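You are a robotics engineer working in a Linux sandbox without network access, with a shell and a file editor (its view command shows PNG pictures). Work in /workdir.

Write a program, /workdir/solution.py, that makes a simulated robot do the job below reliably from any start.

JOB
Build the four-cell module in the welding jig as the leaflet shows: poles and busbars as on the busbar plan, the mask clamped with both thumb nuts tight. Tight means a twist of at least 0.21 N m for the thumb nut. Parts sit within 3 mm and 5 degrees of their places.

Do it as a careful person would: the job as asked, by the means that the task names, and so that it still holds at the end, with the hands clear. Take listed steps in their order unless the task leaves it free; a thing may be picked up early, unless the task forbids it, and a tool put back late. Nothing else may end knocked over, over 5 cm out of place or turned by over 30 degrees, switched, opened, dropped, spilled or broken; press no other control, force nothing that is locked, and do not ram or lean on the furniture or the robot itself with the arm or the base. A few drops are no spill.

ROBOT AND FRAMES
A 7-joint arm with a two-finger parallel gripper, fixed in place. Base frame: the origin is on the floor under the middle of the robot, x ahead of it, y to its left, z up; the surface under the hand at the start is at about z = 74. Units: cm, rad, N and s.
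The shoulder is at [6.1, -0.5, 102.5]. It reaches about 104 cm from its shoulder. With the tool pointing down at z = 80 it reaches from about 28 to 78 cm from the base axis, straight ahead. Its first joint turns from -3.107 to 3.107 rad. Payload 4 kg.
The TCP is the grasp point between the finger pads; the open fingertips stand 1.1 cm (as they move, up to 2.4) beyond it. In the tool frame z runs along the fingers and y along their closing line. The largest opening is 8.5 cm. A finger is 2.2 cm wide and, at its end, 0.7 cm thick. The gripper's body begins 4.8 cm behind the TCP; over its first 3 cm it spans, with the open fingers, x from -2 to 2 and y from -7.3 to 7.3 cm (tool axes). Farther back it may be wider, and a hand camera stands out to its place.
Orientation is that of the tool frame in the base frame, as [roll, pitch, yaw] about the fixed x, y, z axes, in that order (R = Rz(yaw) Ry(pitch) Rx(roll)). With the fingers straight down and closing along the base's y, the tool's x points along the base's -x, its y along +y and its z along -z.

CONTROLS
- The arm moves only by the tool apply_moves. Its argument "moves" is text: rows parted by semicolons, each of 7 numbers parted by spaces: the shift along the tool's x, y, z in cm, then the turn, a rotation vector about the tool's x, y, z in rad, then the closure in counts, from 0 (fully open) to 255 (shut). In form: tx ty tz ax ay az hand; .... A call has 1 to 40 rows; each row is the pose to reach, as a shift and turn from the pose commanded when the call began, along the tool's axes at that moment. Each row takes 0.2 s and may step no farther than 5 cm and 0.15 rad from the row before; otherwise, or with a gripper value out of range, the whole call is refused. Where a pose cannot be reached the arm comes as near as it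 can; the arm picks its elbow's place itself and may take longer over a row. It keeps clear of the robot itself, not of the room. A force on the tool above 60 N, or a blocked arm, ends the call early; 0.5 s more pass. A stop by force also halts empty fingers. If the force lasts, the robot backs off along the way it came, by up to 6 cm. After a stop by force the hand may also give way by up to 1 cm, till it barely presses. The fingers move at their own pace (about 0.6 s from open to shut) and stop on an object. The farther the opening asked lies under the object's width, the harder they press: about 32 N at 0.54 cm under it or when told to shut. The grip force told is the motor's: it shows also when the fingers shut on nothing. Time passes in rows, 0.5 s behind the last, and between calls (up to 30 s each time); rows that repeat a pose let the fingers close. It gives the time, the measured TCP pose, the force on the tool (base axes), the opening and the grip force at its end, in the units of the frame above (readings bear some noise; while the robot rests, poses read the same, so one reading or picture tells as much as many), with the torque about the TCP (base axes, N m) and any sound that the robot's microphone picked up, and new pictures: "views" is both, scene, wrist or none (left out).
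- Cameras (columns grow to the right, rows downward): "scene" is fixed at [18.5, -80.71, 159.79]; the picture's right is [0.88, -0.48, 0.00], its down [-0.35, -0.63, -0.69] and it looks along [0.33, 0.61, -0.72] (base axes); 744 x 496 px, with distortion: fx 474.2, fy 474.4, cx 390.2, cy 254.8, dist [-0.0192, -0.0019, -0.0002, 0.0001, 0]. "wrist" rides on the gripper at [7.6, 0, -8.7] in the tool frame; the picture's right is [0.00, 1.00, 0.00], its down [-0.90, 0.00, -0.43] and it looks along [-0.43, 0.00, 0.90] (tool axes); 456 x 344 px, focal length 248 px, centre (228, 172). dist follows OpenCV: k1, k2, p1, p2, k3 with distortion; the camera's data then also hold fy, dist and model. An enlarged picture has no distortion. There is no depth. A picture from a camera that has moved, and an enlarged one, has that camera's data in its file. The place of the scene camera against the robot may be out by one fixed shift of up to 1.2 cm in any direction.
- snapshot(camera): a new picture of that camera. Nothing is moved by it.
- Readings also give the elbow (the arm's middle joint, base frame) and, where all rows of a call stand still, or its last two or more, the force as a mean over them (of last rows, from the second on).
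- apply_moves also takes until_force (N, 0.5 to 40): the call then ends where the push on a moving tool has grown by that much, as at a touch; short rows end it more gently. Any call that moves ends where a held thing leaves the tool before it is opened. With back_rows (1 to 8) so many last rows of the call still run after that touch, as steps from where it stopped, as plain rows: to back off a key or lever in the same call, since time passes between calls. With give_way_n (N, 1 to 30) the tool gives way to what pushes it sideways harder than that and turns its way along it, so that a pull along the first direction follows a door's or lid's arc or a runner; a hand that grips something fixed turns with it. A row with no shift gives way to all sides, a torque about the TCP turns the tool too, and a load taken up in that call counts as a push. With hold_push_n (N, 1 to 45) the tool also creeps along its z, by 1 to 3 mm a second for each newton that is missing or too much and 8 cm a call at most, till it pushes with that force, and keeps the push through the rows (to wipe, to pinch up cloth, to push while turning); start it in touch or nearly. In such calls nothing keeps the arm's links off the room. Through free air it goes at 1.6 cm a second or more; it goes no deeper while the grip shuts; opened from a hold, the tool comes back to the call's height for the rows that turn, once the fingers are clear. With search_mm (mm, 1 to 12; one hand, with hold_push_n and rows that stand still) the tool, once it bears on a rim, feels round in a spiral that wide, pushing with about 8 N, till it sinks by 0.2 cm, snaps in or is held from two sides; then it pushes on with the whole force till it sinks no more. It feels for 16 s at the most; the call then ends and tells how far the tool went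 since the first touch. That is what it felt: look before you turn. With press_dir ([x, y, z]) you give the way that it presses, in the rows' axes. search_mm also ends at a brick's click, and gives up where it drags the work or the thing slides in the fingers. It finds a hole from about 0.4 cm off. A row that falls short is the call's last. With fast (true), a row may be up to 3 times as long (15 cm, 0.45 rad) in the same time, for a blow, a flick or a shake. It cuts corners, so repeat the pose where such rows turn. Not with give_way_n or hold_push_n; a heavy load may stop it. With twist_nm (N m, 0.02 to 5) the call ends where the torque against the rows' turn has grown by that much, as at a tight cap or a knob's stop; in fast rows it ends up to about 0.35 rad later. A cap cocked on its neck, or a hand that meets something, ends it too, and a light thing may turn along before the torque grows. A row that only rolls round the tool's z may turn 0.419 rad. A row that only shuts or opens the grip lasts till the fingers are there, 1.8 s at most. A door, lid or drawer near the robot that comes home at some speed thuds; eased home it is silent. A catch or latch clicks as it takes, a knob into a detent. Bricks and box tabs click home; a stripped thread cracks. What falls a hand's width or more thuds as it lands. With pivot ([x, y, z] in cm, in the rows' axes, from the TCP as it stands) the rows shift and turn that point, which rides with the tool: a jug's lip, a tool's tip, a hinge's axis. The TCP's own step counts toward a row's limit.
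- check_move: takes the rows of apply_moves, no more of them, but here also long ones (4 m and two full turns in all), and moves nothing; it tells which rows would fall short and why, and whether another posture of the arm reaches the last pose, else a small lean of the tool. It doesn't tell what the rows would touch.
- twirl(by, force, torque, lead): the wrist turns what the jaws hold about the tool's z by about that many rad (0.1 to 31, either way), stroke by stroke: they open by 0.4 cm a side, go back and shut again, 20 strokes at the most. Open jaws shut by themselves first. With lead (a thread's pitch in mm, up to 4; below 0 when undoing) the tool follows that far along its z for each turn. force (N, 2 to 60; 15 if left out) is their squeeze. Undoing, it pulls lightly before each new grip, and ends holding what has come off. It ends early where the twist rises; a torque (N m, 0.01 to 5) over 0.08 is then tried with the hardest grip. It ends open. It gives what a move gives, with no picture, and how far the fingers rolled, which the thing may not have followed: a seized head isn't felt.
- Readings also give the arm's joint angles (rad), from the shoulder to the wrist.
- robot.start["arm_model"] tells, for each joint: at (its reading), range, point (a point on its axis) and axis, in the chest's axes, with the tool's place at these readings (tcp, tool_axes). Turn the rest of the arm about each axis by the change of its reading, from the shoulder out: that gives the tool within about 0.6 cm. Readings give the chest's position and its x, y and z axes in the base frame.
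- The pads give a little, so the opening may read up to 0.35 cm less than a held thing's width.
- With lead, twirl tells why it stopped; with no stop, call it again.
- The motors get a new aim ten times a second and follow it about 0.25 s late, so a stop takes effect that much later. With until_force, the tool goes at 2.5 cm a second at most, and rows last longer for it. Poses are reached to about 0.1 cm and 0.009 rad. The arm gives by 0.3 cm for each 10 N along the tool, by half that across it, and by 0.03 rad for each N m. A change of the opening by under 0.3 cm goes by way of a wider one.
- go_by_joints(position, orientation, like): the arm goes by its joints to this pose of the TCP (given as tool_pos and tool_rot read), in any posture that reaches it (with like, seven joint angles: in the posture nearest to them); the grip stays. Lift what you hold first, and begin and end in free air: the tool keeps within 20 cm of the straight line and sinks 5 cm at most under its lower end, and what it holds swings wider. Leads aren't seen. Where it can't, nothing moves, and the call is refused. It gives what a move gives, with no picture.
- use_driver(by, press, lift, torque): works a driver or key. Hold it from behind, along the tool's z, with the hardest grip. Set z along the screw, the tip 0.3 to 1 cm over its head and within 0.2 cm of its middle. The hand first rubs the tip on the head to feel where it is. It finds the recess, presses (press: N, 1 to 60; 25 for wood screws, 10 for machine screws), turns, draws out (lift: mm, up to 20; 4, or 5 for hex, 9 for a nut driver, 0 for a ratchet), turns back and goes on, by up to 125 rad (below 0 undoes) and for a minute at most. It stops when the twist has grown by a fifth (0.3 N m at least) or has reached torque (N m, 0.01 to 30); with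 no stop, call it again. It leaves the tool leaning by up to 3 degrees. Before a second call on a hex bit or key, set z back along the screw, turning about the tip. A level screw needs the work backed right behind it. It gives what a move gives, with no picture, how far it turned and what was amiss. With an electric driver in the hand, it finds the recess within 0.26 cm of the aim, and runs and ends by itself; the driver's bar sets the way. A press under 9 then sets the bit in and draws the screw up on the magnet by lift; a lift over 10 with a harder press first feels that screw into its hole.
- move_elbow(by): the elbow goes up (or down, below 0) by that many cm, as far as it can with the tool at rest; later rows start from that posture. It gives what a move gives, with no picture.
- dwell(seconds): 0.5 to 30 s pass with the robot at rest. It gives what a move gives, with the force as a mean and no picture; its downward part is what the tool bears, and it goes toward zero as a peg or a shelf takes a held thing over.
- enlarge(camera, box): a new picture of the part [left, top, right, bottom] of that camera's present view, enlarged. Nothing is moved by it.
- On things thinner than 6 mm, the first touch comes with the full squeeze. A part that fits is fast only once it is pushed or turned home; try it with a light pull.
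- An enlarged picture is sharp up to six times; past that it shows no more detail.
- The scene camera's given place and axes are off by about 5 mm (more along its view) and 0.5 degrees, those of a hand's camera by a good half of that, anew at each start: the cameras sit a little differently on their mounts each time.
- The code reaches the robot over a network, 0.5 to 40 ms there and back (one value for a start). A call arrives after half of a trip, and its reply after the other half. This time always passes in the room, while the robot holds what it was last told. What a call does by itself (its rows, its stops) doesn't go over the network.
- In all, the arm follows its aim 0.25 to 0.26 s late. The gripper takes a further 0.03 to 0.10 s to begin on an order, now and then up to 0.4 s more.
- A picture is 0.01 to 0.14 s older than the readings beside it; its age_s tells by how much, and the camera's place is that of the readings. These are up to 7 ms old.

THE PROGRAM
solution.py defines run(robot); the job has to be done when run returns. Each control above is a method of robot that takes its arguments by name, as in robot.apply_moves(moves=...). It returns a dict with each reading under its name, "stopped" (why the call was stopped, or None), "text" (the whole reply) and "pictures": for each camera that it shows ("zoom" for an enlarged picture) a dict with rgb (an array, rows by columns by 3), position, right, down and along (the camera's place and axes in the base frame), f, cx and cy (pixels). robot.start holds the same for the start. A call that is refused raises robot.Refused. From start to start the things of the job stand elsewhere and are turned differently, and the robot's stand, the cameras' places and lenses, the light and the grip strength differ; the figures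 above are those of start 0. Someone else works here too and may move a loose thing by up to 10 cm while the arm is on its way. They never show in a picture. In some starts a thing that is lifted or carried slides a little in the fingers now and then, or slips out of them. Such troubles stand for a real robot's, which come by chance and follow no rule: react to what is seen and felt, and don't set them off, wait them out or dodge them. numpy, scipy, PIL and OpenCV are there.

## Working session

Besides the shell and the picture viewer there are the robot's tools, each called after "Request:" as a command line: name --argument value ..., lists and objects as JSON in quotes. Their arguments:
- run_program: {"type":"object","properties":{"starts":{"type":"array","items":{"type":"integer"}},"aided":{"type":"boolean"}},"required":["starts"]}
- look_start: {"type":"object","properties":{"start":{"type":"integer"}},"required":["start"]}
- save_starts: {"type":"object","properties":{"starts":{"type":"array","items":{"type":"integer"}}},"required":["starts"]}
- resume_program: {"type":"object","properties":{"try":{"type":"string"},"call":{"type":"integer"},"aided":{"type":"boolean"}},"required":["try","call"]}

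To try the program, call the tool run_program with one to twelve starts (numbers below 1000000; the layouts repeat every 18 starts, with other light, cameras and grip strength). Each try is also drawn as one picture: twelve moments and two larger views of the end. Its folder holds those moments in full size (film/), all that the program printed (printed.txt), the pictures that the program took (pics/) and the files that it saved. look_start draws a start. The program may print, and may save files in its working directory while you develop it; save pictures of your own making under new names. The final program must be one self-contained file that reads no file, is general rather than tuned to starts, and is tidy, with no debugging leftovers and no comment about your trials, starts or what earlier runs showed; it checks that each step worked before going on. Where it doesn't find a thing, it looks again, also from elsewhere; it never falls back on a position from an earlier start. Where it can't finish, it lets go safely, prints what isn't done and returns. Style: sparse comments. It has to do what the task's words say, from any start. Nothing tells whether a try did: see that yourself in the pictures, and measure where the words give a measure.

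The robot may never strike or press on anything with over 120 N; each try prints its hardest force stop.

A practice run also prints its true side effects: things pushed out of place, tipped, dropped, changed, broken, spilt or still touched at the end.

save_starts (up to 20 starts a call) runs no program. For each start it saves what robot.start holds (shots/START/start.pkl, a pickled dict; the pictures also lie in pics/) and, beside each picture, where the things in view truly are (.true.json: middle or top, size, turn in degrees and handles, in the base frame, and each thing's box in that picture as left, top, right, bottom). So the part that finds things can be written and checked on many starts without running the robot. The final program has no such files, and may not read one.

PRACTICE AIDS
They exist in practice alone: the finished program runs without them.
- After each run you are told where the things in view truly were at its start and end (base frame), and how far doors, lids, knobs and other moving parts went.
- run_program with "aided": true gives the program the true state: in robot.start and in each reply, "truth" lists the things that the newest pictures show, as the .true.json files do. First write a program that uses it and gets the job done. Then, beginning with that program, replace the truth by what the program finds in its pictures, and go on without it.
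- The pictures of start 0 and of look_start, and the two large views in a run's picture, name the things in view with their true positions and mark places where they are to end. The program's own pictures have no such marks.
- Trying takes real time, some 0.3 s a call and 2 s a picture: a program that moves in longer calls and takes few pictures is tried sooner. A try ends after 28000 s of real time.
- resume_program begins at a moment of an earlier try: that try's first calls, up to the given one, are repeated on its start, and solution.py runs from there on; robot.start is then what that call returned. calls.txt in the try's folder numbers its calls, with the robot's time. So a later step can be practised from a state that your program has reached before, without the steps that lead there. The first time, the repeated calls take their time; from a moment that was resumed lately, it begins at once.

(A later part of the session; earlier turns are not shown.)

```bash
cd /workdir/dev; cat j_job.py
```

```text
# ---------------------------------------------------------------- the job

# Heights above its seat at which a part enters something narrow.
GATES = {PLATE: (WALL_TOP,), SEPARATOR: (WALL_TOP,), CELL: (STACK_TOP, 9.8, WALL_TOP), COVER: (1.0, 0.4),
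         LINK: (0.6,), RED_BAR: (0.6,), BLACK_BAR: (0.6,), MASK: (2.1, 0.45), NUT: (0.5,)}
NUDGES = [(0, 0), (0, 0), (0, 1), (0, -1), (1, 0), (-1, 0), (0, 2), (0, -2)]
QUARTER = rot(PI / 2 * EZ)
MASK_SEAT = BOSS_TOP + 0.15
PITCH, THREAD_START = 0.125, 0.95
SNUG, TIGHT = 0.07, 0.32
PATIENCE = 8

# The module in the order of the leaflet, in the jig's frame: x to the back, y to the left.
STEPS = (
    [(PLATE, pose([0, y, 0], QUARTER)) for y in PLATE_SEATS]
    + [(SEPARATOR, pose([0, y, 0], QUARTER)) for y in SLOT_SEATS]
    + [(CELL, pose([0, y, 0], QUARTER.T if k % 2 else QUARTER)) for k, y in enumerate(CELL_SEATS)]
    + [(COVER, pose([0, 0, STACK_TOP], QUARTER))]
    + [(LINK, pose([x * POLE_ROW, y, BOSS_TOP], QUARTER)) for x, y in zip((1, -1, 1), SLOT_SEATS)]
    + [(shape, pose([-POLE_ROW, y, BOSS_TOP], QUARTER)) for shape, y in ((RED_BAR, 5.92), (BLACK_BAR, -5.92))]
    + [(MASK, pose([0, 0, MASK_SEAT], QUARTER))]
    + [(NUT, pose([0, y, MASK_SEAT + 1.9])) for y in POST_SEATS]
)


class Builder(Handler):
    """Fits the parts one after the other."""

    mask_down = clamped = False

    def seats(self, shape, seat):
        """The poses that count as the seat."""
        seat = self.bench.jig.T @ seat
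        if shape is NUT:
            return [seat @ pose(rotation=rot(angle * EZ)) for angle in np.arange(0, 2 * PI, PI / 6)]
        return [seat] if shape is CELL else [seat, seat @ HALF_TURN]

    def sits(self, body, seats):
        apart = body.middle - apply(seats[0], body.shape.middle)
        if body.shape is NUT:
            return np.linalg.norm(apart[:2]) < 0.3 and -0.4 < apart[2] < THREAD_START + 0.25 and body.T[2, 2] > 0.98
        leeway = [0.28, 0.28, 0.45 if body.shape in BUSBARS else 0.28]
        return np.linalg.norm(apart / leeway) < 1 and min(gap(body.T, seat)[1] for seat in seats) < 0.07

    def choose(self, shape, seats):
        """The part of this shape to be fitted next: one that is in the way, or else the handiest."""
        bench = self.bench
        if not any(body.shape is shape for body in bench.loose):
            self.hunt(shape)
        bodies = [body for body in bench.loose if body.shape is shape]
        bodies.sort(key=lambda body: np.linalg.norm(body.middle - self.arm.shoulder) - 50 * body.T[2, 2]
                    - 200 * (clearance(shape, body.T, [bench.jig] + bench.mounted)[0] < 1))
        if not bodies:
            raise Trouble("no %s is in sight" % shape.name)
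        for body in bodies:
            if self.grippable(body, seats):
                return body
        if not (self.setbacks and self.make_way(bodies[0], seats)) and self.setbacks % 3 == 2:
            bench.forget(bodies[0])
            raise Trouble("what seemed a %s cannot be gripped" % shape.name)
        return bodies[0]

    def make_way(self, body, seats):
        """Moves aside a part that keeps the fingers from the body, if there is one."""
        loose = self.bench.loose
        for other in [other for other in loose if other is not body and clearance(body.shape, body.T, [other], 9)[0] < 9]:
            loose.remove(other)
            hinders = self.grippable(body, seats)
            loose.append(other)
            if hinders and self.grippable(other, []):
                self.set_down(self.take(other, [])[0])
                return True
        return False

    def fetch(self, shape, seats):
        """Ends with such a part in the grip that it is fitted in; returns its seat."""
        body = self.choose(shape, seats)
        for _ in range(5):
            goal, final = self.take(body, seats)
            if final:
                return goal
            self.set_down(goal)
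            body = self.bench.loose[-1]
        raise Trouble("the %s could not be set upright" % shape.name, body.middle)

    def height(self, seat):
        return (self.arm.measured() @ self.held.T)[2, 3] - seat[2, 3]

    def line_up(self, goal):
        """Brings the held part to a pose close by, checking in pictures."""
        corners = np.array([self.held.shape.low, self.held.shape.high * [1, 1, 0]])
        T = goal @ inv(self.held.T)
        for _ in range(2):
            self.go([T], 0.8)
            view = self.measure_hold()
            if np.abs(apply(view.tool @ self.held.T, corners) - apply(goal, corners))[:, :2].max() < 0.09:
                break
            T = goal @ inv(self.held.T) @ blend(np.eye(4), inv(view.tool) @ self.arm.aim, 0.4)
        else:
            self.go([T], 0.8)

    def hover(self, seat):
        """Carries the part to just above its seat."""
        held = self.held
        self.travel(shifted(seat, (GATES[held.shape][0] + 3.5) * EZ) @ inv(held.T))
        self.measure_hold(True)
        T = seat @ inv(held.T)
        if not self.arm.allows(T) or self.room(T[None], held.width)[0] < -0.35 or lean(T) > 0.1 and held.shape is NUT:
            raise Trouble("the %s sits askew in the fingers" % held.shape.name)

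    def lower(self, seat, firmness):
        """Lowers the part, slowly where it is narrow, till something bears it."""
        for gate in GATES[self.held.shape] + (0,):
            for level, speed, force in ((gate + 0.35, 0.5, 9), (gate - 0.45, 0.12, 5)):
                drop = self.height(seat) - level
                if drop > 0.2 and not self.go([shifted(self.arm.aim, -drop * EZ)], speed, until_force=force * firmness):
                    return

    def give_way(self):
        """Moves with a push from the side, if there is one."""
        push = self.arm.rest() * [1, 1, 0]
        if np.linalg.norm(push) < 1.2:
            return False
        give = 0.015 + 0.0003 * np.sum(self.held.T[:3, 3] ** 2)
        self.go([shifted(self.arm.aim, 0.3 * EZ + unit(push) * min(give * np.linalg.norm(push), 0.2))], 0.3)
        return True

    def insert(self, seat):
        shape = self.held.shape
        level, stops = GATES[shape][0] + 0.4, []
        for attempt, nudge in enumerate(NUDGES):
            self.line_up(shifted(seat, np.r_[0.12 * np.array(nudge), level]))
            for _ in range(4):
                self.lower(seat, 1 + 0.15 * attempt)
                if self.height(seat) > 0.15:
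                    self.measure_hold()
                level = self.height(seat) + 0.5
                if level < 0.7:
                    return
                if not self.give_way():
                    # Twice at one height past the last narrow place is the seat: the part has slid in the fingers.
                    stops.append(self.arm.aim[2, 3])
                    past = level < GATES[shape][-1] - 1.5 or shape in BUSBARS and level < 0.85
                    if past and np.ptp(stops[-2:]) < 0.15 < len(stops) - 1:
                        return
                    break
            self.go([shifted(self.arm.aim, (level - self.height(seat)) * EZ)], 0.5)
        self.go([shifted(self.arm.aim, (GATES[shape][0] + 1 - level) * EZ)], 0.6)
        raise Trouble("the %s does not go in" % shape.name, seat[:3, 3])

    def best_fit(self, body, views, favour):
        """The body as the views show it, at its seat or near it; a pose that counts as seated is favoured so much."""
        scene = self.bench.scene(body)
        tries = [Body(body.shape, T) for T in [body.seat] + [shifted(body.T, rise * EZ) for rise in (0, 0.35, 0.7)]]
        fit(tries[:1], views, scene, (0.25, 0.15, 0.1), np.array([0.1, 0.1, 0.02, 0.01, 0.01, 0.02]))
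        for other in tries[1:]:
            fit([other], views, scene, (0.4, 0.2, 0.1), np.array([0.3, 0.3, 0.3, 0.1, 0.1, 0.1]))
        return max(tries, key=lambda other: other.score + favour * self.sits(other, [body.seat]))

    def inspect(self, body):
        """Checks from two sides that the body sits in its seat, and that others of its kind are still in theirs."""
        bench, arm, shape = self.bench, self.arm, body.shape
        top = apply(body.seat, (shape.high[2] - 1) * EZ)
        arm.rest()
        near = np.linalg.norm(arm.aim[:3, 3] - top) < 9 and lean(arm.aim) < 1
        views = [self.picture(top, min(shape.radius, 9) + 0.6)] if near else []
        middle, spin = np.r_[bench.jig.T[:2, 3], top[2]], np.clip(arm.present_spin(), -2.2, 2.2)
        stations = [(spin - np.copysign(2.2, spin), (0, 0)), (spin, (0, 0))][:2 - len(views)]
        views += self.look_round((middle + top) / 2, 23, stations, [(middle, 9.5)])
        seen = self.best_fit(body, views, 0.1)
        if seen.score < max(0.52 - 0.06 * self.setbacks, 0.3):
            raise Trouble("the %s is not seen in its seat" % shape.name, top)
        if not self.sits(seen, [body.seat]):
            body.T = seen.T
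            raise Trouble("the %s is not down in its seat" % shape.name, top if self.setbacks else None)
        if shape is CELL and redness(seen.T @ HALF_TURN, views) > redness(seen.T, views) + 0.15:
            body.T = seen.T @ HALF_TURN
            raise Trouble("the cell's poles are the wrong way round")
        kin = [other for other in bench.mounted if other.shape is shape or {other.shape, shape} <= set(BUSBARS)]
        bench.mount(body)
        for other in kin:
            seen = self.best_fit(other, views, 0.15)
            if seen.evidence > 10 and (seen.score < 0.35 or not self.sits(seen, [other.seat])):
                bench.mounted.remove(other)
                bench.loose.append(other)
                raise Trouble("a fitted %s has left its seat" % other.shape.name, other.middle)

    def reach_for(self, nut):
        """Puts the open fingers round a nut that is on its stud."""
        arm = self.arm
        position = nut.middle - NUT.middle + fitting_grips(NUT)[0].T[:3, 3]
        T = pose(position, axes(-EZ, arm.aim[:3, 1]))
        if gap(arm.aim, T)[0] < 0.25 and arm.width > 3.5:
            return
        arm.set_opening(4.4)
        if np.linalg.norm((arm.aim[:3, 3] - position)[:2]) > 0.6:
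            self.go([backed(arm.aim, 3)], 0.8)
            T = arm.with_spin(position, -EZ, 0)
            self.travel(backed(T, 3))
        if not self.go([T], 0.5, until_force=8) and gap(arm.aim, T)[0] > 0.4:
            self.go([backed(arm.aim, 3)], 1.0)
            raise Trouble("the fingers met something beside the thumb nut", nut.middle)

    def nut_gap(self, nut, seat):
        """Measures how far the nut between the open fingers stands above the mask."""
        self.arm.rest()
        view = self.picture(nut.middle, 2.8)
        tries = [Body(NUT, pose([*seat[:2, 3], nut.middle[2] - NUT.middle[2] - drop])) for drop in (0, 0.3, 0.6, -0.3)]
        for body in tries:
            fit([body], [view], self.bench.scene(nut), (0.3, 0.15, 0.1), np.array([0.03, 0.03, 0.5, 0.02, 0.02, 1e-3]))
        best = max(tries, key=lambda body: body.score)
        if best.score < 0.45 or not self.sits(best, [seat]):
            self.go([backed(self.arm.aim, 4)], 0.8)
            raise Trouble("the thumb nut is not seen on its stud", nut.middle)
        nut.T, nut.score = pose([*seat[:2, 3], best.T[2, 3]]), best.score
        return nut.T[2, 3] - seat[2, 3]

    def run_down(self, nut, seat):
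        """Screws the nut down till it is just short of the mask, which one nut alone would tip."""
        height = start = self.nut_gap(nut, seat)
        for count in range(7):
            if height < 0.34:
                return
            if count >= 2 and height > start - 0.15:
                break
            self.reach_for(nut)
            turn, snug = self.arm.twirl(min((height - 0.22) / PITCH * 2 * PI, 15.7), SNUG, PITCH)
            nut.T[2, 3] -= turn / (2 * PI) * PITCH / 2
            height = self.nut_gap(nut, seat)
            if snug and height < 0.5:
                return
            if snug:
                self.arm.twirl(-3, TIGHT, PITCH)
        self.go([backed(self.arm.aim, 4)], 0.8)
        nut.caught = height < THREAD_START - 0.25
        raise Trouble("the thumb nut does not run down its stud", nut.middle)

    def tighten(self, torque):
        """Turns the nut between the fingers till the torque is met; returns how far that was."""
        total = 0
        for _ in range(4):
            turn, met = self.arm.twirl(15.7, torque, PITCH)
            total += turn
            if met:
                return total
        self.go([backed(self.arm.aim, 4)], 0.8)
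        raise Trouble("a thumb nut does not get tight")

    def clamp(self):
        """Brings the mask down level, then tightens the nuts by turns till neither gives any more."""
        nuts = self.bench.mounted[-2:]
        if not self.mask_down:
            self.reach_for(nuts[1])
            self.tighten(SNUG)
            self.arm.twirl(-4, TIGHT, PITCH)
            self.mask_down = True
        turns = []
        for nut in nuts * 4:
            nut.T[2, 3] = nut.seat[2, 3] + 0.1 * (len(turns) < 2)
            self.reach_for(nut)
            turns.append(self.tighten(TIGHT))
            self.clamped = len(turns) > 2 and max(turns[-2:]) < 1.5
            if self.clamped:
                break
        self.go([backed(self.arm.aim, 3)], 0.8)
        if not self.clamped:
            raise Trouble("the thumb nuts keep giving")

    def pending(self):
        """The numbers of the steps that are still to be done."""
        return sorted(set(range(len(STEPS))) - {body.step for body in self.bench.mounted})

    def do_step(self, step):
        bench, (shape, seat) = self.bench, STEPS[step]
        seats = self.seats(shape, seat)
        there = [body for body in bench.loose if body.shape is shape and self.sits(body, seats)]
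        if there and getattr(there[0], "caught", True):
            body = there[0]
            seat = min(seats, key=lambda seat: gap(seat, body.T)[1])
            if shape is NUT:
                self.reach_for(body)
        else:
            seat = self.fetch(shape, seats)
            self.hover(seat)
            self.insert(shifted(seat, THREAD_START * EZ * (shape is NUT)))
            body = self.let_go(0 if shape is NUT else 4)
            bench.loose.append(body)
        body.step, body.seat = step, seat
        if shape is NUT:
            self.run_down(body, seat)
            bench.mount(body)
        else:
            self.inspect(body)

    def recover(self, trouble):
        if self.held is not None:
            self.put_aside()
        if trouble.place is not None:
            self.look_again(trouble.place)
            if self.bench.lacking(STOCK) and self.setbacks == 1:
                self.search_table()

    def build(self):
        surveyed, trouble = False, None
        while not self.clamped and self.setbacks < PATIENCE:
            try:
                if trouble is not None:
                    self.recover(trouble)
                if not surveyed:
                    self.take_stock()
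                    surveyed = True
                elif self.pending():
                    self.do_step(self.pending()[0])
                else:
                    self.clamp()
                self.setbacks, self.leads, trouble = 0, None, None
            except Trouble as setback:
                print("Setback: %s." % setback)
                self.setbacks, trouble = self.setbacks + 1, setback

    def withdraw(self):
        """Puts down whatever is held and takes the hand clear."""
        for _ in range(3):
            try:
                if self.held is not None:
                    self.put_aside()
                up = self.way_up(self.arm.aim, self.arm.width) or [self.arm.aim]
                self.go(up + [backed(up[-1], 5)] * self.arm.reaches(backed(up[-1], 5)))
                return
            except Trouble as setback:
                print("Setback: %s." % setback)


def run(robot):
    builder = Builder(robot)
    builder.build()
    builder.withdraw()
    if builder.clamped:
        print("The module is built and both thumb nuts are tight.")
    else:
        left = collections.Counter(STEPS[step][0].name for step in builder.pending())
        print("Not done:", ", ".join(["fitting %d x %s" % (count, name) for name, count in left.items()]
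                                     + ["tightening the thumb nuts"]))
```

```bash
cd /workdir/dev; cat h_plan.py i_handle.py
```

```text
# ---------------------------------------------------------------- choosing a grip

Grip = collections.namedtuple("Grip", "T width")
Pick = collections.namedtuple("Pick", "grip opening run merit squeeze", defaults=[MAX_OPENING])

# The grip in which a part is fitted: the fingertips' height on it, the closing direction and the width.
FITTING = {CELL: (7.6, EY, 5.4), PLATE: (7.6, EY, 6.2), SEPARATOR: (7.6, EX, 0.3), COVER: (-0.15, EY, 5.4),
           MASK: (0.8, EY, 5.4), NUT: (0.3, EY, 2.72), LINK: (0.12, EY, 1.8), RED_BAR: (0.12, EY, 1.8),
           BLACK_BAR: (0.12, EY, 1.8)}
MAX_LEAN = 1.1
# How far a part that is set down keeps from other things: by choice, and at a pinch.
MARGINS = (2.0, 0.9)


def make_grip(tip, approach, closing, width):
    return Grip(pose(tip - tip_reach(width) * approach, axes(approach, closing)), width)


@functools.cache
def fitting_grips(shape):
    height, closing, width = FITTING[shape]
    turns = np.arange(0, 2 * PI - 0.01, PI / 12 if shape is NUT else PI)
    shifts = (0, 1.5, -1.5, 3, -3) if shape in (COVER, MASK) else (0,)
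    slants = (0, 0.2, -0.2, 0.4, -0.4) if shape in (PLATE, COVER, MASK) else (0,)
    heights = (height, 0) if shape is COVER else (height,)
    grips = [make_grip(np.array([x, 0, z + 1.1 * abs(slant)]) + 1.5 * slant * EX * (shape is PLATE),
                       np.sin(slant) * EX - np.cos(slant) * EZ, rot(turn * EZ) @ closing, width)
             for turn, x, z, slant in itertools.product(turns, shifts, heights, slants)]
    if shape is SEPARATOR:
        # One that has fallen over is taken by its long edges, with the hand aslant.
        for face, side, slant, beyond in itertools.product((EX, -EX), (EY, -EY), (0.75, 0.95), (0.2, 0.8)):
            tip = 8.8 * EZ + (beyond - 1.1 * np.sin(slant)) * face
            grips.append(make_grip(tip, np.cos(slant) * face - np.sin(slant) * EZ, side, 6.2))
    return grips


@functools.cache
def turning_grips(shape):
    """Grips from all sides, for a part that has to be set down anew before it can be fitted."""
    size = shape.high - shape.low
    if shape is NUT:
        holds = [(heading(angle), size[0], 1.14 * EZ) for angle in np.arange(0, PI, PI / 12)]
        holds.append((EZ, size[2], 0.84 * EZ))
    elif shape in BUSBARS:
        holds = [(EX, size[0], 0.1 * EZ), (EY, size[1], 0.45 * EZ)]
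    elif shape in (COVER, MASK):
        holds = [(EY, size[1], np.array([x, 0, shape.blocks[0, 2]])) for x in (0, 3, -3, 6, -6)]
    else:
        holds = [(axis, axis @ size, height * EZ) for axis in (EX, EY) for height in (8.6, 7.0, 5.5, 3.5)]
    grips = []
    for (closing, width, centre), side, beyond in itertools.product(holds, (1, -1), (1.2, 0.7, 0.2, -0.1, -0.5)):
        for angle in np.arange(0, 2 * PI - 0.01, PI / 16):
            approach = rot(angle * closing) @ (EX if closing[2] else -EZ)
            if beyond > -0.2 or np.abs(approach).max() < 0.9 and shape.radius > 5:
                grips.append(make_grip(centre + beyond * approach, approach, side * closing, width))
    if shape in BUSBARS:
        for y, slant, side in itertools.product((0, 0.5, -0.5, 0.9, -0.9), np.arange(-5, 6) * PI / 16, (1, -1)):
            tip = np.array([0, y, 0.27 + 1.1 * abs(np.sin(slant))])
            grips.append(make_grip(tip, np.sin(slant) * EY - np.cos(slant) * EZ, side * EX, 0.89))
    return grips


@functools.cache
def skew_grips(shape):
    """Grips on two opposite edges of a part that lies flat and is too far off for the hand to stand square."""
    if shape not in (COVER, MASK, CELL, PLATE):
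        return []
    centre, half = shape.blocks[0, :3], shape.blocks[0, 3:6]
    along, through = (EX, EZ) if shape in (COVER, MASK) else (EZ, EX)
    grips = []
    for skew, slant, shift, face in itertools.product((0.12, -0.12, 0.2, -0.2, 0.27, -0.27, 0.34, -0.34),
                                                      np.arange(-3, 4) * 0.2, np.arange(-2, 3) * 0.25, (1, -1)):
        closing, inward = (rot(skew * along) @ axis for axis in (EY, face * through))
        edge = np.sign(closing) * half * (1 - along)
        upper = -edge * np.sign(face * through @ edge) @ inward
        for bite, side in itertools.product((0.9, 0.5), (1, -1)):
            width = 2 * edge @ closing - max(-2 * upper - bite, 0) * np.tan(abs(skew))
            tip = centre + shift * half * along + (upper + bite - 1.1 * abs(np.sin(slant))) * inward
            grips.append(make_grip(tip, np.cos(slant) * inward + np.sin(slant) * along, side * closing, width))
    return grips


# A mask that lies upside down is lifted by one end till it hangs, and then swings between the pads by so much.
END_GRIPS = [make_grip(np.array([x, 0, 1.82]), EZ, side, 5.4) for x in (9, -9) for side in (EY, -EY)]
HANG, SWING = 24.0, 2.3


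def swung(grip, angle):
    """What an end grip becomes when the mask's far end swings away from the hand."""
    pivot = apply(grip.T, (tip_reach(grip.width) - 0.4) * EZ)
    return Grip(turned(grip.T, angle * unit(np.cross(pivot[0] * EX, grip.T[:3, 2])), pivot), grip.width)


class Planner(Mover):
    """Decides how a part is gripped and where it is carried to."""

    def __init__(self, robot):
        super().__init__(robot)
        self.failed = []

    def rated(self, body, grip):
        """The pick with this grip on the body where it is, or None."""
        T = body.T @ grip.T
        if lean(T) > MAX_LEAN or not self.arm.allows(T, 0.3) or self.room(T[None], grip.width, but=body)[0] < -0.08:
            return None
        if body.shape is not NUT and clearance(hand_shape(grip.width + 0.15, True), T, [body])[0] < 0:
            return None
        depth = tip_reach(grip.width) - lowest(body.shape, inv(grip.T))
        run = min(depth, 4.5) + 1.2
        poses = np.array([backed(T, d) for d in np.arange(0.25, run + 0.5, 0.75)])
        options = []
        for spare in (2.2, 1.5, 1.0, 0.6):
            opening = min(grip.width + spare, MAX_OPENING)
            options.append((min(self.room(poses, opening, but=body).min(), (opening - grip.width) / 2), opening))
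        play, opening = max(options, key=lambda option: round(option[0], 1))
        if play < 0.05 or not self.arm.reaches(poses[-1]):
            return None
        off_centre = np.linalg.norm(apply(inv(grip.T), body.shape.middle)[:2])
        skew = 0 if body.shape is NUT else np.arccos(min(np.abs(grip.T[:3, 1]).max(), 1))
        failures = sum(np.dot(gap(T, other), (1, 5)) < 3 for other in self.failed)
        return Pick(grip, opening, run, 2 * min(play, 0.7) + 0.5 * min(depth, 2.5) - 0.12 * off_centre - 3 * skew
                    - 0.1 * abs(self.arm.spin(T)) - lean(T) ** 2 - 0.6 * failures)

    def picks(self, body, grips):
        """The picks that these grips allow; setbacks shuffle their merits, so that another one gets tried."""
        luck = np.random.default_rng(self.setbacks).normal(size=len(grips)) * 0.12 * self.setbacks
        picks = [(self.rated(body, grip), bonus) for grip, bonus in zip(grips, luck)]
        return [pick._replace(merit=pick.merit + bonus) for pick, bonus in picks if pick is not None]

    def feasible(self, body, pick):
        T = body.T @ pick.grip.T
        return (self.way_up(backed(T, pick.run), pick.opening) is not None
                and self.way_up(T, pick.grip.width, Body(body.shape, inv(pick.grip.T)), body) is not None)

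    def leads_on(self, body, P):
        """Whether the body, if it were left at P, could be gripped to be fitted or to be set upright."""
        if P[2, 2] > 0.9 or body.shape is SEPARATOR:
            grips = fitting_grips(body.shape)
        elif body.shape is MASK:
            grips = END_GRIPS
        else:
            grips = [grip for grip in turning_grips(body.shape) if lean(grip.T) < 0.9 and lean(P @ grip.T) < 0.9]
        T, body.T = body.T, P
        picks = (self.rated(body, grip) for grip in grips)
        result = any(pick is not None and self.feasible(body, pick)
                     and (grips is not END_GRIPS or self.place_to_lay(body, pick, MARGINS[1]) is not None) for pick in picks)
        body.T = T
        return result

    def free_spots(self, body, margin):
        """Bare places on the table within easy reach, the roomiest first; the smaller the margin, the more."""
        bench = self.bench
        places = bench.places(1 + margin)
        places = places[bench.inset(places) > 2 + 3 * margin]
        reach = np.linalg.norm(places - self.arm.shoulder[:2], axis=1)
        points = np.column_stack([places, np.full(len(places), bench.ground + 0.4)])
        others = [other for other in bench.scene(body) if other is not bench.table]
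        free = clearance(DOT, placed(DOT, points, UPRIGHT), others, 10)
        score = free - 0.25 * np.maximum(np.abs(reach - 51) - 7, 0) - 0.08 * np.linalg.norm(points - body.middle, axis=1)
        score -= 0.4 * np.maximum(places[:, 1] - bench.border[:, 1].max() + 22, 0)
        score[(free < 2 + margin) | (reach > 68) | (reach < 28)] = -np.inf
        spots = []
        while len(spots) < 32 / margin ** 2 and np.isfinite(score.max()):
            spots.append(points[np.argmax(score)] - 0.4 * EZ)
            score[np.linalg.norm(points - spots[-1], axis=1) < 4 * margin] = -np.inf
        return np.reshape(spots, (-1, 3))

    def resting_poses(self, body, rest, margin):
        """The poses in which the body could lie on the table that way up, the best placed first."""
        shape, bench, spots = body.shape, self.bench, self.free_spots(body, margin)
        yaws = Rotation.from_rotvec(np.arange(0, 2 * PI, PI / 8)[:, None] * EZ).as_matrix()
        poses = placed(shape, np.repeat(spots, len(yaws), 0), np.tile(yaws @ rest, (len(spots), 1, 1)))
        poses[:, 2, 3] = bench.ground - lowest(shape, pose(rotation=rest))
        corners = shape.corners @ poses[:, :2, :3].transpose(0, 2, 1) + poses[:, None, :2, 3]
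        inset = bench.inset(corners.reshape(-1, 2)).reshape(-1, 8).min(1)
        others = [other for other in bench.scene(body) if other is not bench.table]
        return poses[(inset > 1.5 * margin) & (clearance(shape, poses, others) > margin)]

    def resting_place(self, body, grip, poses, margin):
        """The best of these poses in which the part can be left from this grip, or None."""
        shape, bench, arm = body.shape, self.bench, self.arm
        sunk = 0.3 + 0.6 * (shape in BUSBARS)
        if not len(poses) or lowest(hand_shape(grip.width, True), poses[0] @ grip.T) < bench.ground - sunk:
            return None
        others = [other for other in bench.scene(body) if other is not bench.table]
        hand = hand_shape(min(grip.width + 1.5, MAX_OPENING), True)
        for distance in (0, 1.5, 3, 5):
            poses = poses[clearance(hand, poses @ backed(grip.T, distance), others, 2) > 0.75 * margin]
        options = [(2 * rank / len(poses) + 0.2 * abs(arm.spin(T)) + arm.outward(P[:3, 3]) @ (P[:3, 2] - T[:3, 2]), rank)
                   for rank, (P, T) in enumerate(zip(poses, poses @ grip.T)) if arm.allows(T, margin)]
        for P in (poses[rank] for _, rank in sorted(options)[:60]):
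            if self.way_up(shifted(P @ grip.T, 0.4 * EZ), grip.width, Body(shape, inv(grip.T)), body) and self.leads_on(body, P):
                return P
        return None

    def place_to_lay(self, body, pick, margin):
        """Where the mask, hanging by one end from this grip, can be laid over to lie the right way up; or None."""
        if not self.feasible(body, pick) or not self.arm.reaches(shifted(body.T @ pick.grip.T, HANG * EZ)):
            return None
        grip = swung(pick.grip, SWING)
        poses = self.resting_poses(body, UPRIGHT, margin)
        tools = [pose(apply(P, -0.5 * grip.T[0, 3] * EX), (P @ grip.T)[:3, :3]) for P in poses]
        fine = [all(self.arm.allows(shifted(T, height * EZ), 1) for height in (HANG - 5, HANG + CRUISE)) for T in tools]
        return self.resting_place(body, grip, poses[np.array(fine, bool)], margin)

    def rests(self, shape):
        """The ways in which a part may be left on the table, the most useful first."""
        if shape is SEPARATOR:
            return [ON_FACE, ON_FACE.T]
        if shape in (CELL, PLATE):
            return [UPRIGHT, ON_FACE, ON_FACE.T, ON_EDGE, ON_EDGE.T]
        return [UPRIGHT, INVERTED] if shape is MASK else [UPRIGHT, ON_EDGE, ON_EDGE.T]

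    def seat_merit(self, seat, grip, body):
        """How well a seat suits a grip: the camera sees most from the side of the jig's middle. None if not at all."""
        T = seat @ grip.T
        if not self.arm.allows(T) or lean(T) > MAX_LEAN or self.room(T[None], grip.width, but=body)[0] < -0.2:
            return None
        toward = (self.bench.jig.T[:3, 3] - T[:3, 3]) @ T[:3, 0]
        return np.clip(0.1 * toward, -0.6, 0.6) - 2 * max(abs(self.arm.spin(T)) - 2.0, 0) - 5 * lean(T)

    def plan(self, body, seats):
        """How to take the body: the pick, and the seat or else the resting place that it is carried to."""
        options = [(pick, seat, self.seat_merit(seat, pick.grip, body))
                   for pick in self.picks(body, fitting_grips(body.shape)) for seat in seats]
        options = [(pick.merit + merit_, pick, seat) for pick, seat, merit_ in options if merit_ is not None]
        for _, pick, seat in sorted(options, key=lambda option: -option[0])[:40]:
            if self.feasible(body, pick):
                return pick, seat, True
        if body.shape is MASK and body.T[2, 2] < -0.99 and lowest(MASK, body.T) < self.bench.ground + 0.4:
            for margin, pick in itertools.product(MARGINS, self.picks(body, END_GRIPS)):
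                place = self.place_to_lay(body, pick, margin)
                if place is not None:
                    return pick._replace(squeeze=0.25), place, False
        for grips in (turning_grips, skew_grips):
            picks = self.picks(body, grips(body.shape))
            for rest in self.rests(body.shape):
                leans = [lean(pose(rotation=rest) @ pick.grip.T) for pick in picks]
                ranked = sorted((angle ** 2 - pick.merit, i) for i, (angle, pick) in enumerate(zip(leans, picks))
                                if angle < MAX_LEAN)
                options = [(cost - 0.25 * margin, i, margin) for margin in MARGINS for cost, i in ranked[:int(30 * margin)]]
                poses = functools.cache(functools.partial(self.resting_poses, body, rest))
                for _, i, margin in sorted(options):
                    if self.feasible(body, picks[i]):
                        place = self.resting_place(body, picks[i].grip, poses(margin), margin)
                        if place is not None:
                            return picks[i], place, False
        raise Trouble("the %s cannot be gripped where it is" % body.shape.name, body.middle)

    def grippable(self, body, seats):
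        try:
            return bool(self.plan(body, seats))
        except Trouble:
            return False


# ---------------------------------------------------------------- picking up and setting down

SQUARE_HOLD = np.array([0.3, 0.03, 0.1, 0.004, 0.1, 0.004])
SKEW_HOLD = np.array([0.4, 0.2, 0.4, 0.15, 0.15, 0.02])
LIFT = 2.6


class Held(Body):
    """A part in the fingers, with the pose in which it was gripped and the opening that was read then."""

    def __init__(self, shape, grip, reading):
        super().__init__(shape, inv(grip.T), True)
        self.gripped = self.anchor = self.T
        self.width, self.reading = grip.width, reading
        self.square = np.abs(self.T[1, :3]).max() > 0.998 or shape is NUT
        self.firm = self.square and np.linalg.norm(self.middle) < 6

    def likelihood(self, body, view):
        """A fit's score, less what speaks against it: parts slide downward, and seldom swing."""
        pads = (tip_reach(self.width) - 0.5) * EZ
        slide = apply(body.T @ inv(self.gripped), pads) - pads
        astray = np.linalg.norm(np.cross(slide, view.tool[2, :3])) + max(slide @ view.tool[2, :3], 0)
        return (body.score - 0.13 * astray - 0.3 * gap(body.T, self.gripped)[1]
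                - 0.2 * (not between_pads(self.shape, body.T, self.width)[0]))


class Handler(Planner):
    """Picks parts up and sets them down."""

    def approach(self, T):
        """Goes straight to a pose nearby if that way is free."""
        poses = dense([self.arm.aim, T])
        gaps = self.room(poses, self.arm.width, self.held)
        turn = abs(self.arm.spin(T) - self.arm.present_spin())
        if gap(poses[0], T)[0] < 20 and turn < 0.8 and gaps.min() > min(gaps[0], gaps[-1], 1) - 0.1:
            self.go([T], 2.5)
        else:
            self.travel(T)

    def expect(self, body, views):
        if not self.bench.confirm(body, views):
            raise Trouble("the %s is no longer where it was" % body.shape.name, body.middle)

    def look_from_afar(self, body, pick):
        """Makes sure from a safe height that the body and the tall things round it are still in their places."""
        arm = self.arm
        T = backed(body.T @ pick.grip.T, pick.run)
        far = [P for P in (backed(T, d) for d in (11, 8, 5, 2)) if arm.reaches(P) and self.way_up(P, MAX_OPENING)
               and self.room(P[None], MAX_OPENING)[0] > 1]
        if not far:
            far = [self.viewpoint(body.middle, 26, np.clip(arm.spin(T), -2.3, 2.3)), self.way_up(T, pick.opening)[-1]]
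        self.travel(next(P for P in far if P is not None))
        arm.rest()
        tall = [other for other in self.bench.loose if other is not body and other.shape in (CELL, PLATE)
                and np.linalg.norm(other.middle - body.middle) < 22 and not self.setbacks]
        views = [self.picture(body.middle, body.shape.radius + 1.5)]
        self.expect(body, views)
        whole = [self.picture()] if tall else []
        for other in tall:
            if self.bench.exposure(other, whole) > 0.7:
                self.expect(other, whole)
        return views

    def close_on(self, body, pick, views):
        """Looks once more from close by, puts the fingers round the body and shuts them."""
        arm = self.arm
        arm.set_opening(pick.opening)
        self.approach(backed(body.T @ pick.grip.T, pick.run))
        arm.rest()
        close = [self.picture(body.middle, body.shape.radius + 0.5)]
        self.expect(body, close)
        self.bench.confirm(body, close + views)
        T = body.T @ pick.grip.T
        if gap(arm.aim, T)[1] > 0.2:
            raise Trouble("the %s lies otherwise than it seemed" % body.shape.name)
        self.go([backed(T, pick.run - 0.3), T], 0.5, until_force=8)
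        if gap(arm.aim, T)[0] > 0.45:
            self.go([backed(arm.aim, pick.run)], 1.0)
            raise Trouble("the fingers met something beside the %s" % body.shape.name, body.middle)
        arm.set_opening(pick.grip.width - pick.squeeze)
        if arm.width > pick.grip.width + 0.3:
            arm.rest(1.0)
        width = arm.width
        if abs(width - pick.grip.width) > 0.45:
            arm.set_opening(pick.opening)
            self.go([backed(arm.aim, pick.run)], 1.0)
            raise Trouble("the grip on the %s is %.1f cm wide" % (body.shape.name, width), body.middle)

    def take(self, body, seats):
        """Grips the body and lifts it. Returns where it is to go and whether that is its seat."""
        arm = self.arm
        pick = self.plan(body, seats)[0]
        try:
            views = self.look_from_afar(body, pick)
            pick, goal, final = self.plan(body, seats)
            self.close_on(body, pick, views)
        except Trouble:
            self.failed.append(body.T @ pick.grip.T)
            raise
        self.bench.loose.remove(body)
        self.held = Held(body.shape, pick.grip, arm.width)
        if not self.go([shifted(arm.aim, LIFT * EZ)], 0.5, until_force=20):
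            self.bench.loose.append(self.let_go())
            raise Trouble("the %s does not come free" % body.shape.name, body.middle)
        return goal, final

    def measure_hold(self, anew=False):
        """Finds the part's pose between the fingers; anew, it also allows for its having slid."""
        held, arm = self.held, self.arm
        arm.rest()
        self.check_hold()
        radius = min(held.shape.radius, 9) + (1.5 if anew else 0.6)
        view = self.picture(apply(arm.aim @ held.T, held.shape.middle), radius)
        slack, scene = SQUARE_HOLD if held.square else SKEW_HOLD, self.bench.scene()
        before, worth = held.T, functools.partial(held.likelihood, view=view)
        fit([held], [view], scene, (0.5, 0.25, 0.1), slack, [held.anchor])
        if anew or worth(held) < 0.62:
            others = [Body(held.shape, T, True) for T in slid_poses(held.shape, held.gripped, view, held.square)]
            for other in others:
                fit([other], [view], scene, (0.4, 0.2, 0.1), slack * [1, 1, 3, 1, 1, 1])
            best = max(others, key=worth, default=held)
            if worth(best) > worth(held) + 0.05:
                held.T, held.anchor, held.score = best.T, best.T, best.score
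        if held.score < 0.4:
            held.T = before
            arm.rest()
            self.check_hold()
            raise Trouble("the %s is not seen in the fingers" % held.shape.name, arm.aim[:3, 3])
        return view

    def let_go(self, run=4.0):
        """Opens the fingers and backs away from the part, which is returned as it then stands."""
        arm, held = self.arm, self.held
        body = Body(held.shape, arm.measured() @ held.T)
        poses = np.array([backed(arm.aim, d) for d in (0.3, 1, 2, 3)])
        openings = [min(held.width + spare, MAX_OPENING) for spare in (1.6, 1.1, 0.7)]
        self.held = None
        arm.set_opening(max(openings, key=lambda opening: round(min(self.room(poses, opening).min(), 0.2), 2)))
        if run:
            self.go([backed(arm.aim, run)], 0.8)
        return body

    def set_down(self, place):
        """Lowers the held part till it, or else a fingertip, touches the table."""
        held, ground = self.held, self.bench.ground
        if lean(place @ inv(held.T)) > 2:
            return self.lay_over(place)
        self.travel(shifted(place, 4 * EZ) @ inv(held.T))
        try:
            self.measure_hold(True)
        except Trouble:
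            if self.held is None:
                raise
        T = place @ inv(held.T)
        if not self.arm.reaches(T) or lean(T) > MAX_LEAN + 0.2:
            T = self.arm.aim
        T = shifted(T, (ground - min(lowest(held.shape, T @ held.T), lowest(hand_shape(held.width, True), T))) * EZ)
        if self.go([shifted(T, 2 * EZ), shifted(T, 0.6 * EZ)], 0.5, until_force=8):
            self.go([shifted(T, -0.6 * EZ)], 0.12, until_force=3)
        body = self.let_go(5)
        body.T = shifted(body.T, (ground - lowest(body.shape, body.T)) * EZ)
        self.bench.loose.append(body)

    def lay_over(self, place):
        """Lets the loosely held mask hang, stands it on its far end and lays it over to the other side."""
        held, arm, ground = self.held, self.arm, self.bench.ground
        grip = Grip(inv(held.T), held.width)
        end = np.array([np.copysign(MASK.high[0], -grip.T[0, 3]), 0, 1.6])
        self.go([shifted(arm.aim, (HANG - LIFT) * EZ)], 0.8)
        held.T = inv(swung(grip, 1.0).T)
        T = place @ swung(grip, SWING).T
        T = shifted(T, np.r_[apply(place, end)[:2], ground] - apply(T @ held.T, end))
        self.travel(shifted(T, 4 * EZ))
        self.go([shifted(T, -3 * EZ)], 0.25, until_force=4)
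        spoke = apply(arm.aim, (tip_reach(held.width) - 0.8) * EZ) - [*apply(place, end)[:2], ground]
        length, away = np.linalg.norm(spoke), -np.sign(end[0]) * place[:3, 0]
        slopes = np.linspace(np.arcsin(spoke[2] / length), 0.18, 12)[1:]
        self.go([shifted(arm.aim, length * (np.cos(slope) * away + np.sin(slope) * EZ) - spoke) for slope in slopes], 0.5)
        self.go([shifted(arm.aim, -3 * EZ)], 0.15, until_force=5)
        self.let_go(5)
        self.bench.loose.append(Body(MASK, place))

    def put_aside(self):
        """Leaves the held part on a bare place of the table."""
        held = self.held
        body, grip = Body(held.shape, self.arm.aim @ held.T), Grip(inv(held.T), held.width)
        for rest, margin in itertools.product(self.rests(held.shape), MARGINS):
            if lean(pose(rotation=rest) @ grip.T) < MAX_LEAN:
                place = self.resting_place(body, grip, self.resting_poses(body, rest, margin), margin)
                if place is not None:
                    return self.set_down(place)
        spots = self.free_spots(body, MARGINS[1])
        if not len(spots):
            raise Trouble("there is no place to put the %s down" % held.shape.name)
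        T = self.arm.with_spin(spots[0], -EZ, 0)
        self.set_down(shifted(T @ held.T, (T[2, 3] - min(lowest(held.shape, T @ held.T), T[2, 3] - 2.5)) * EZ))
```

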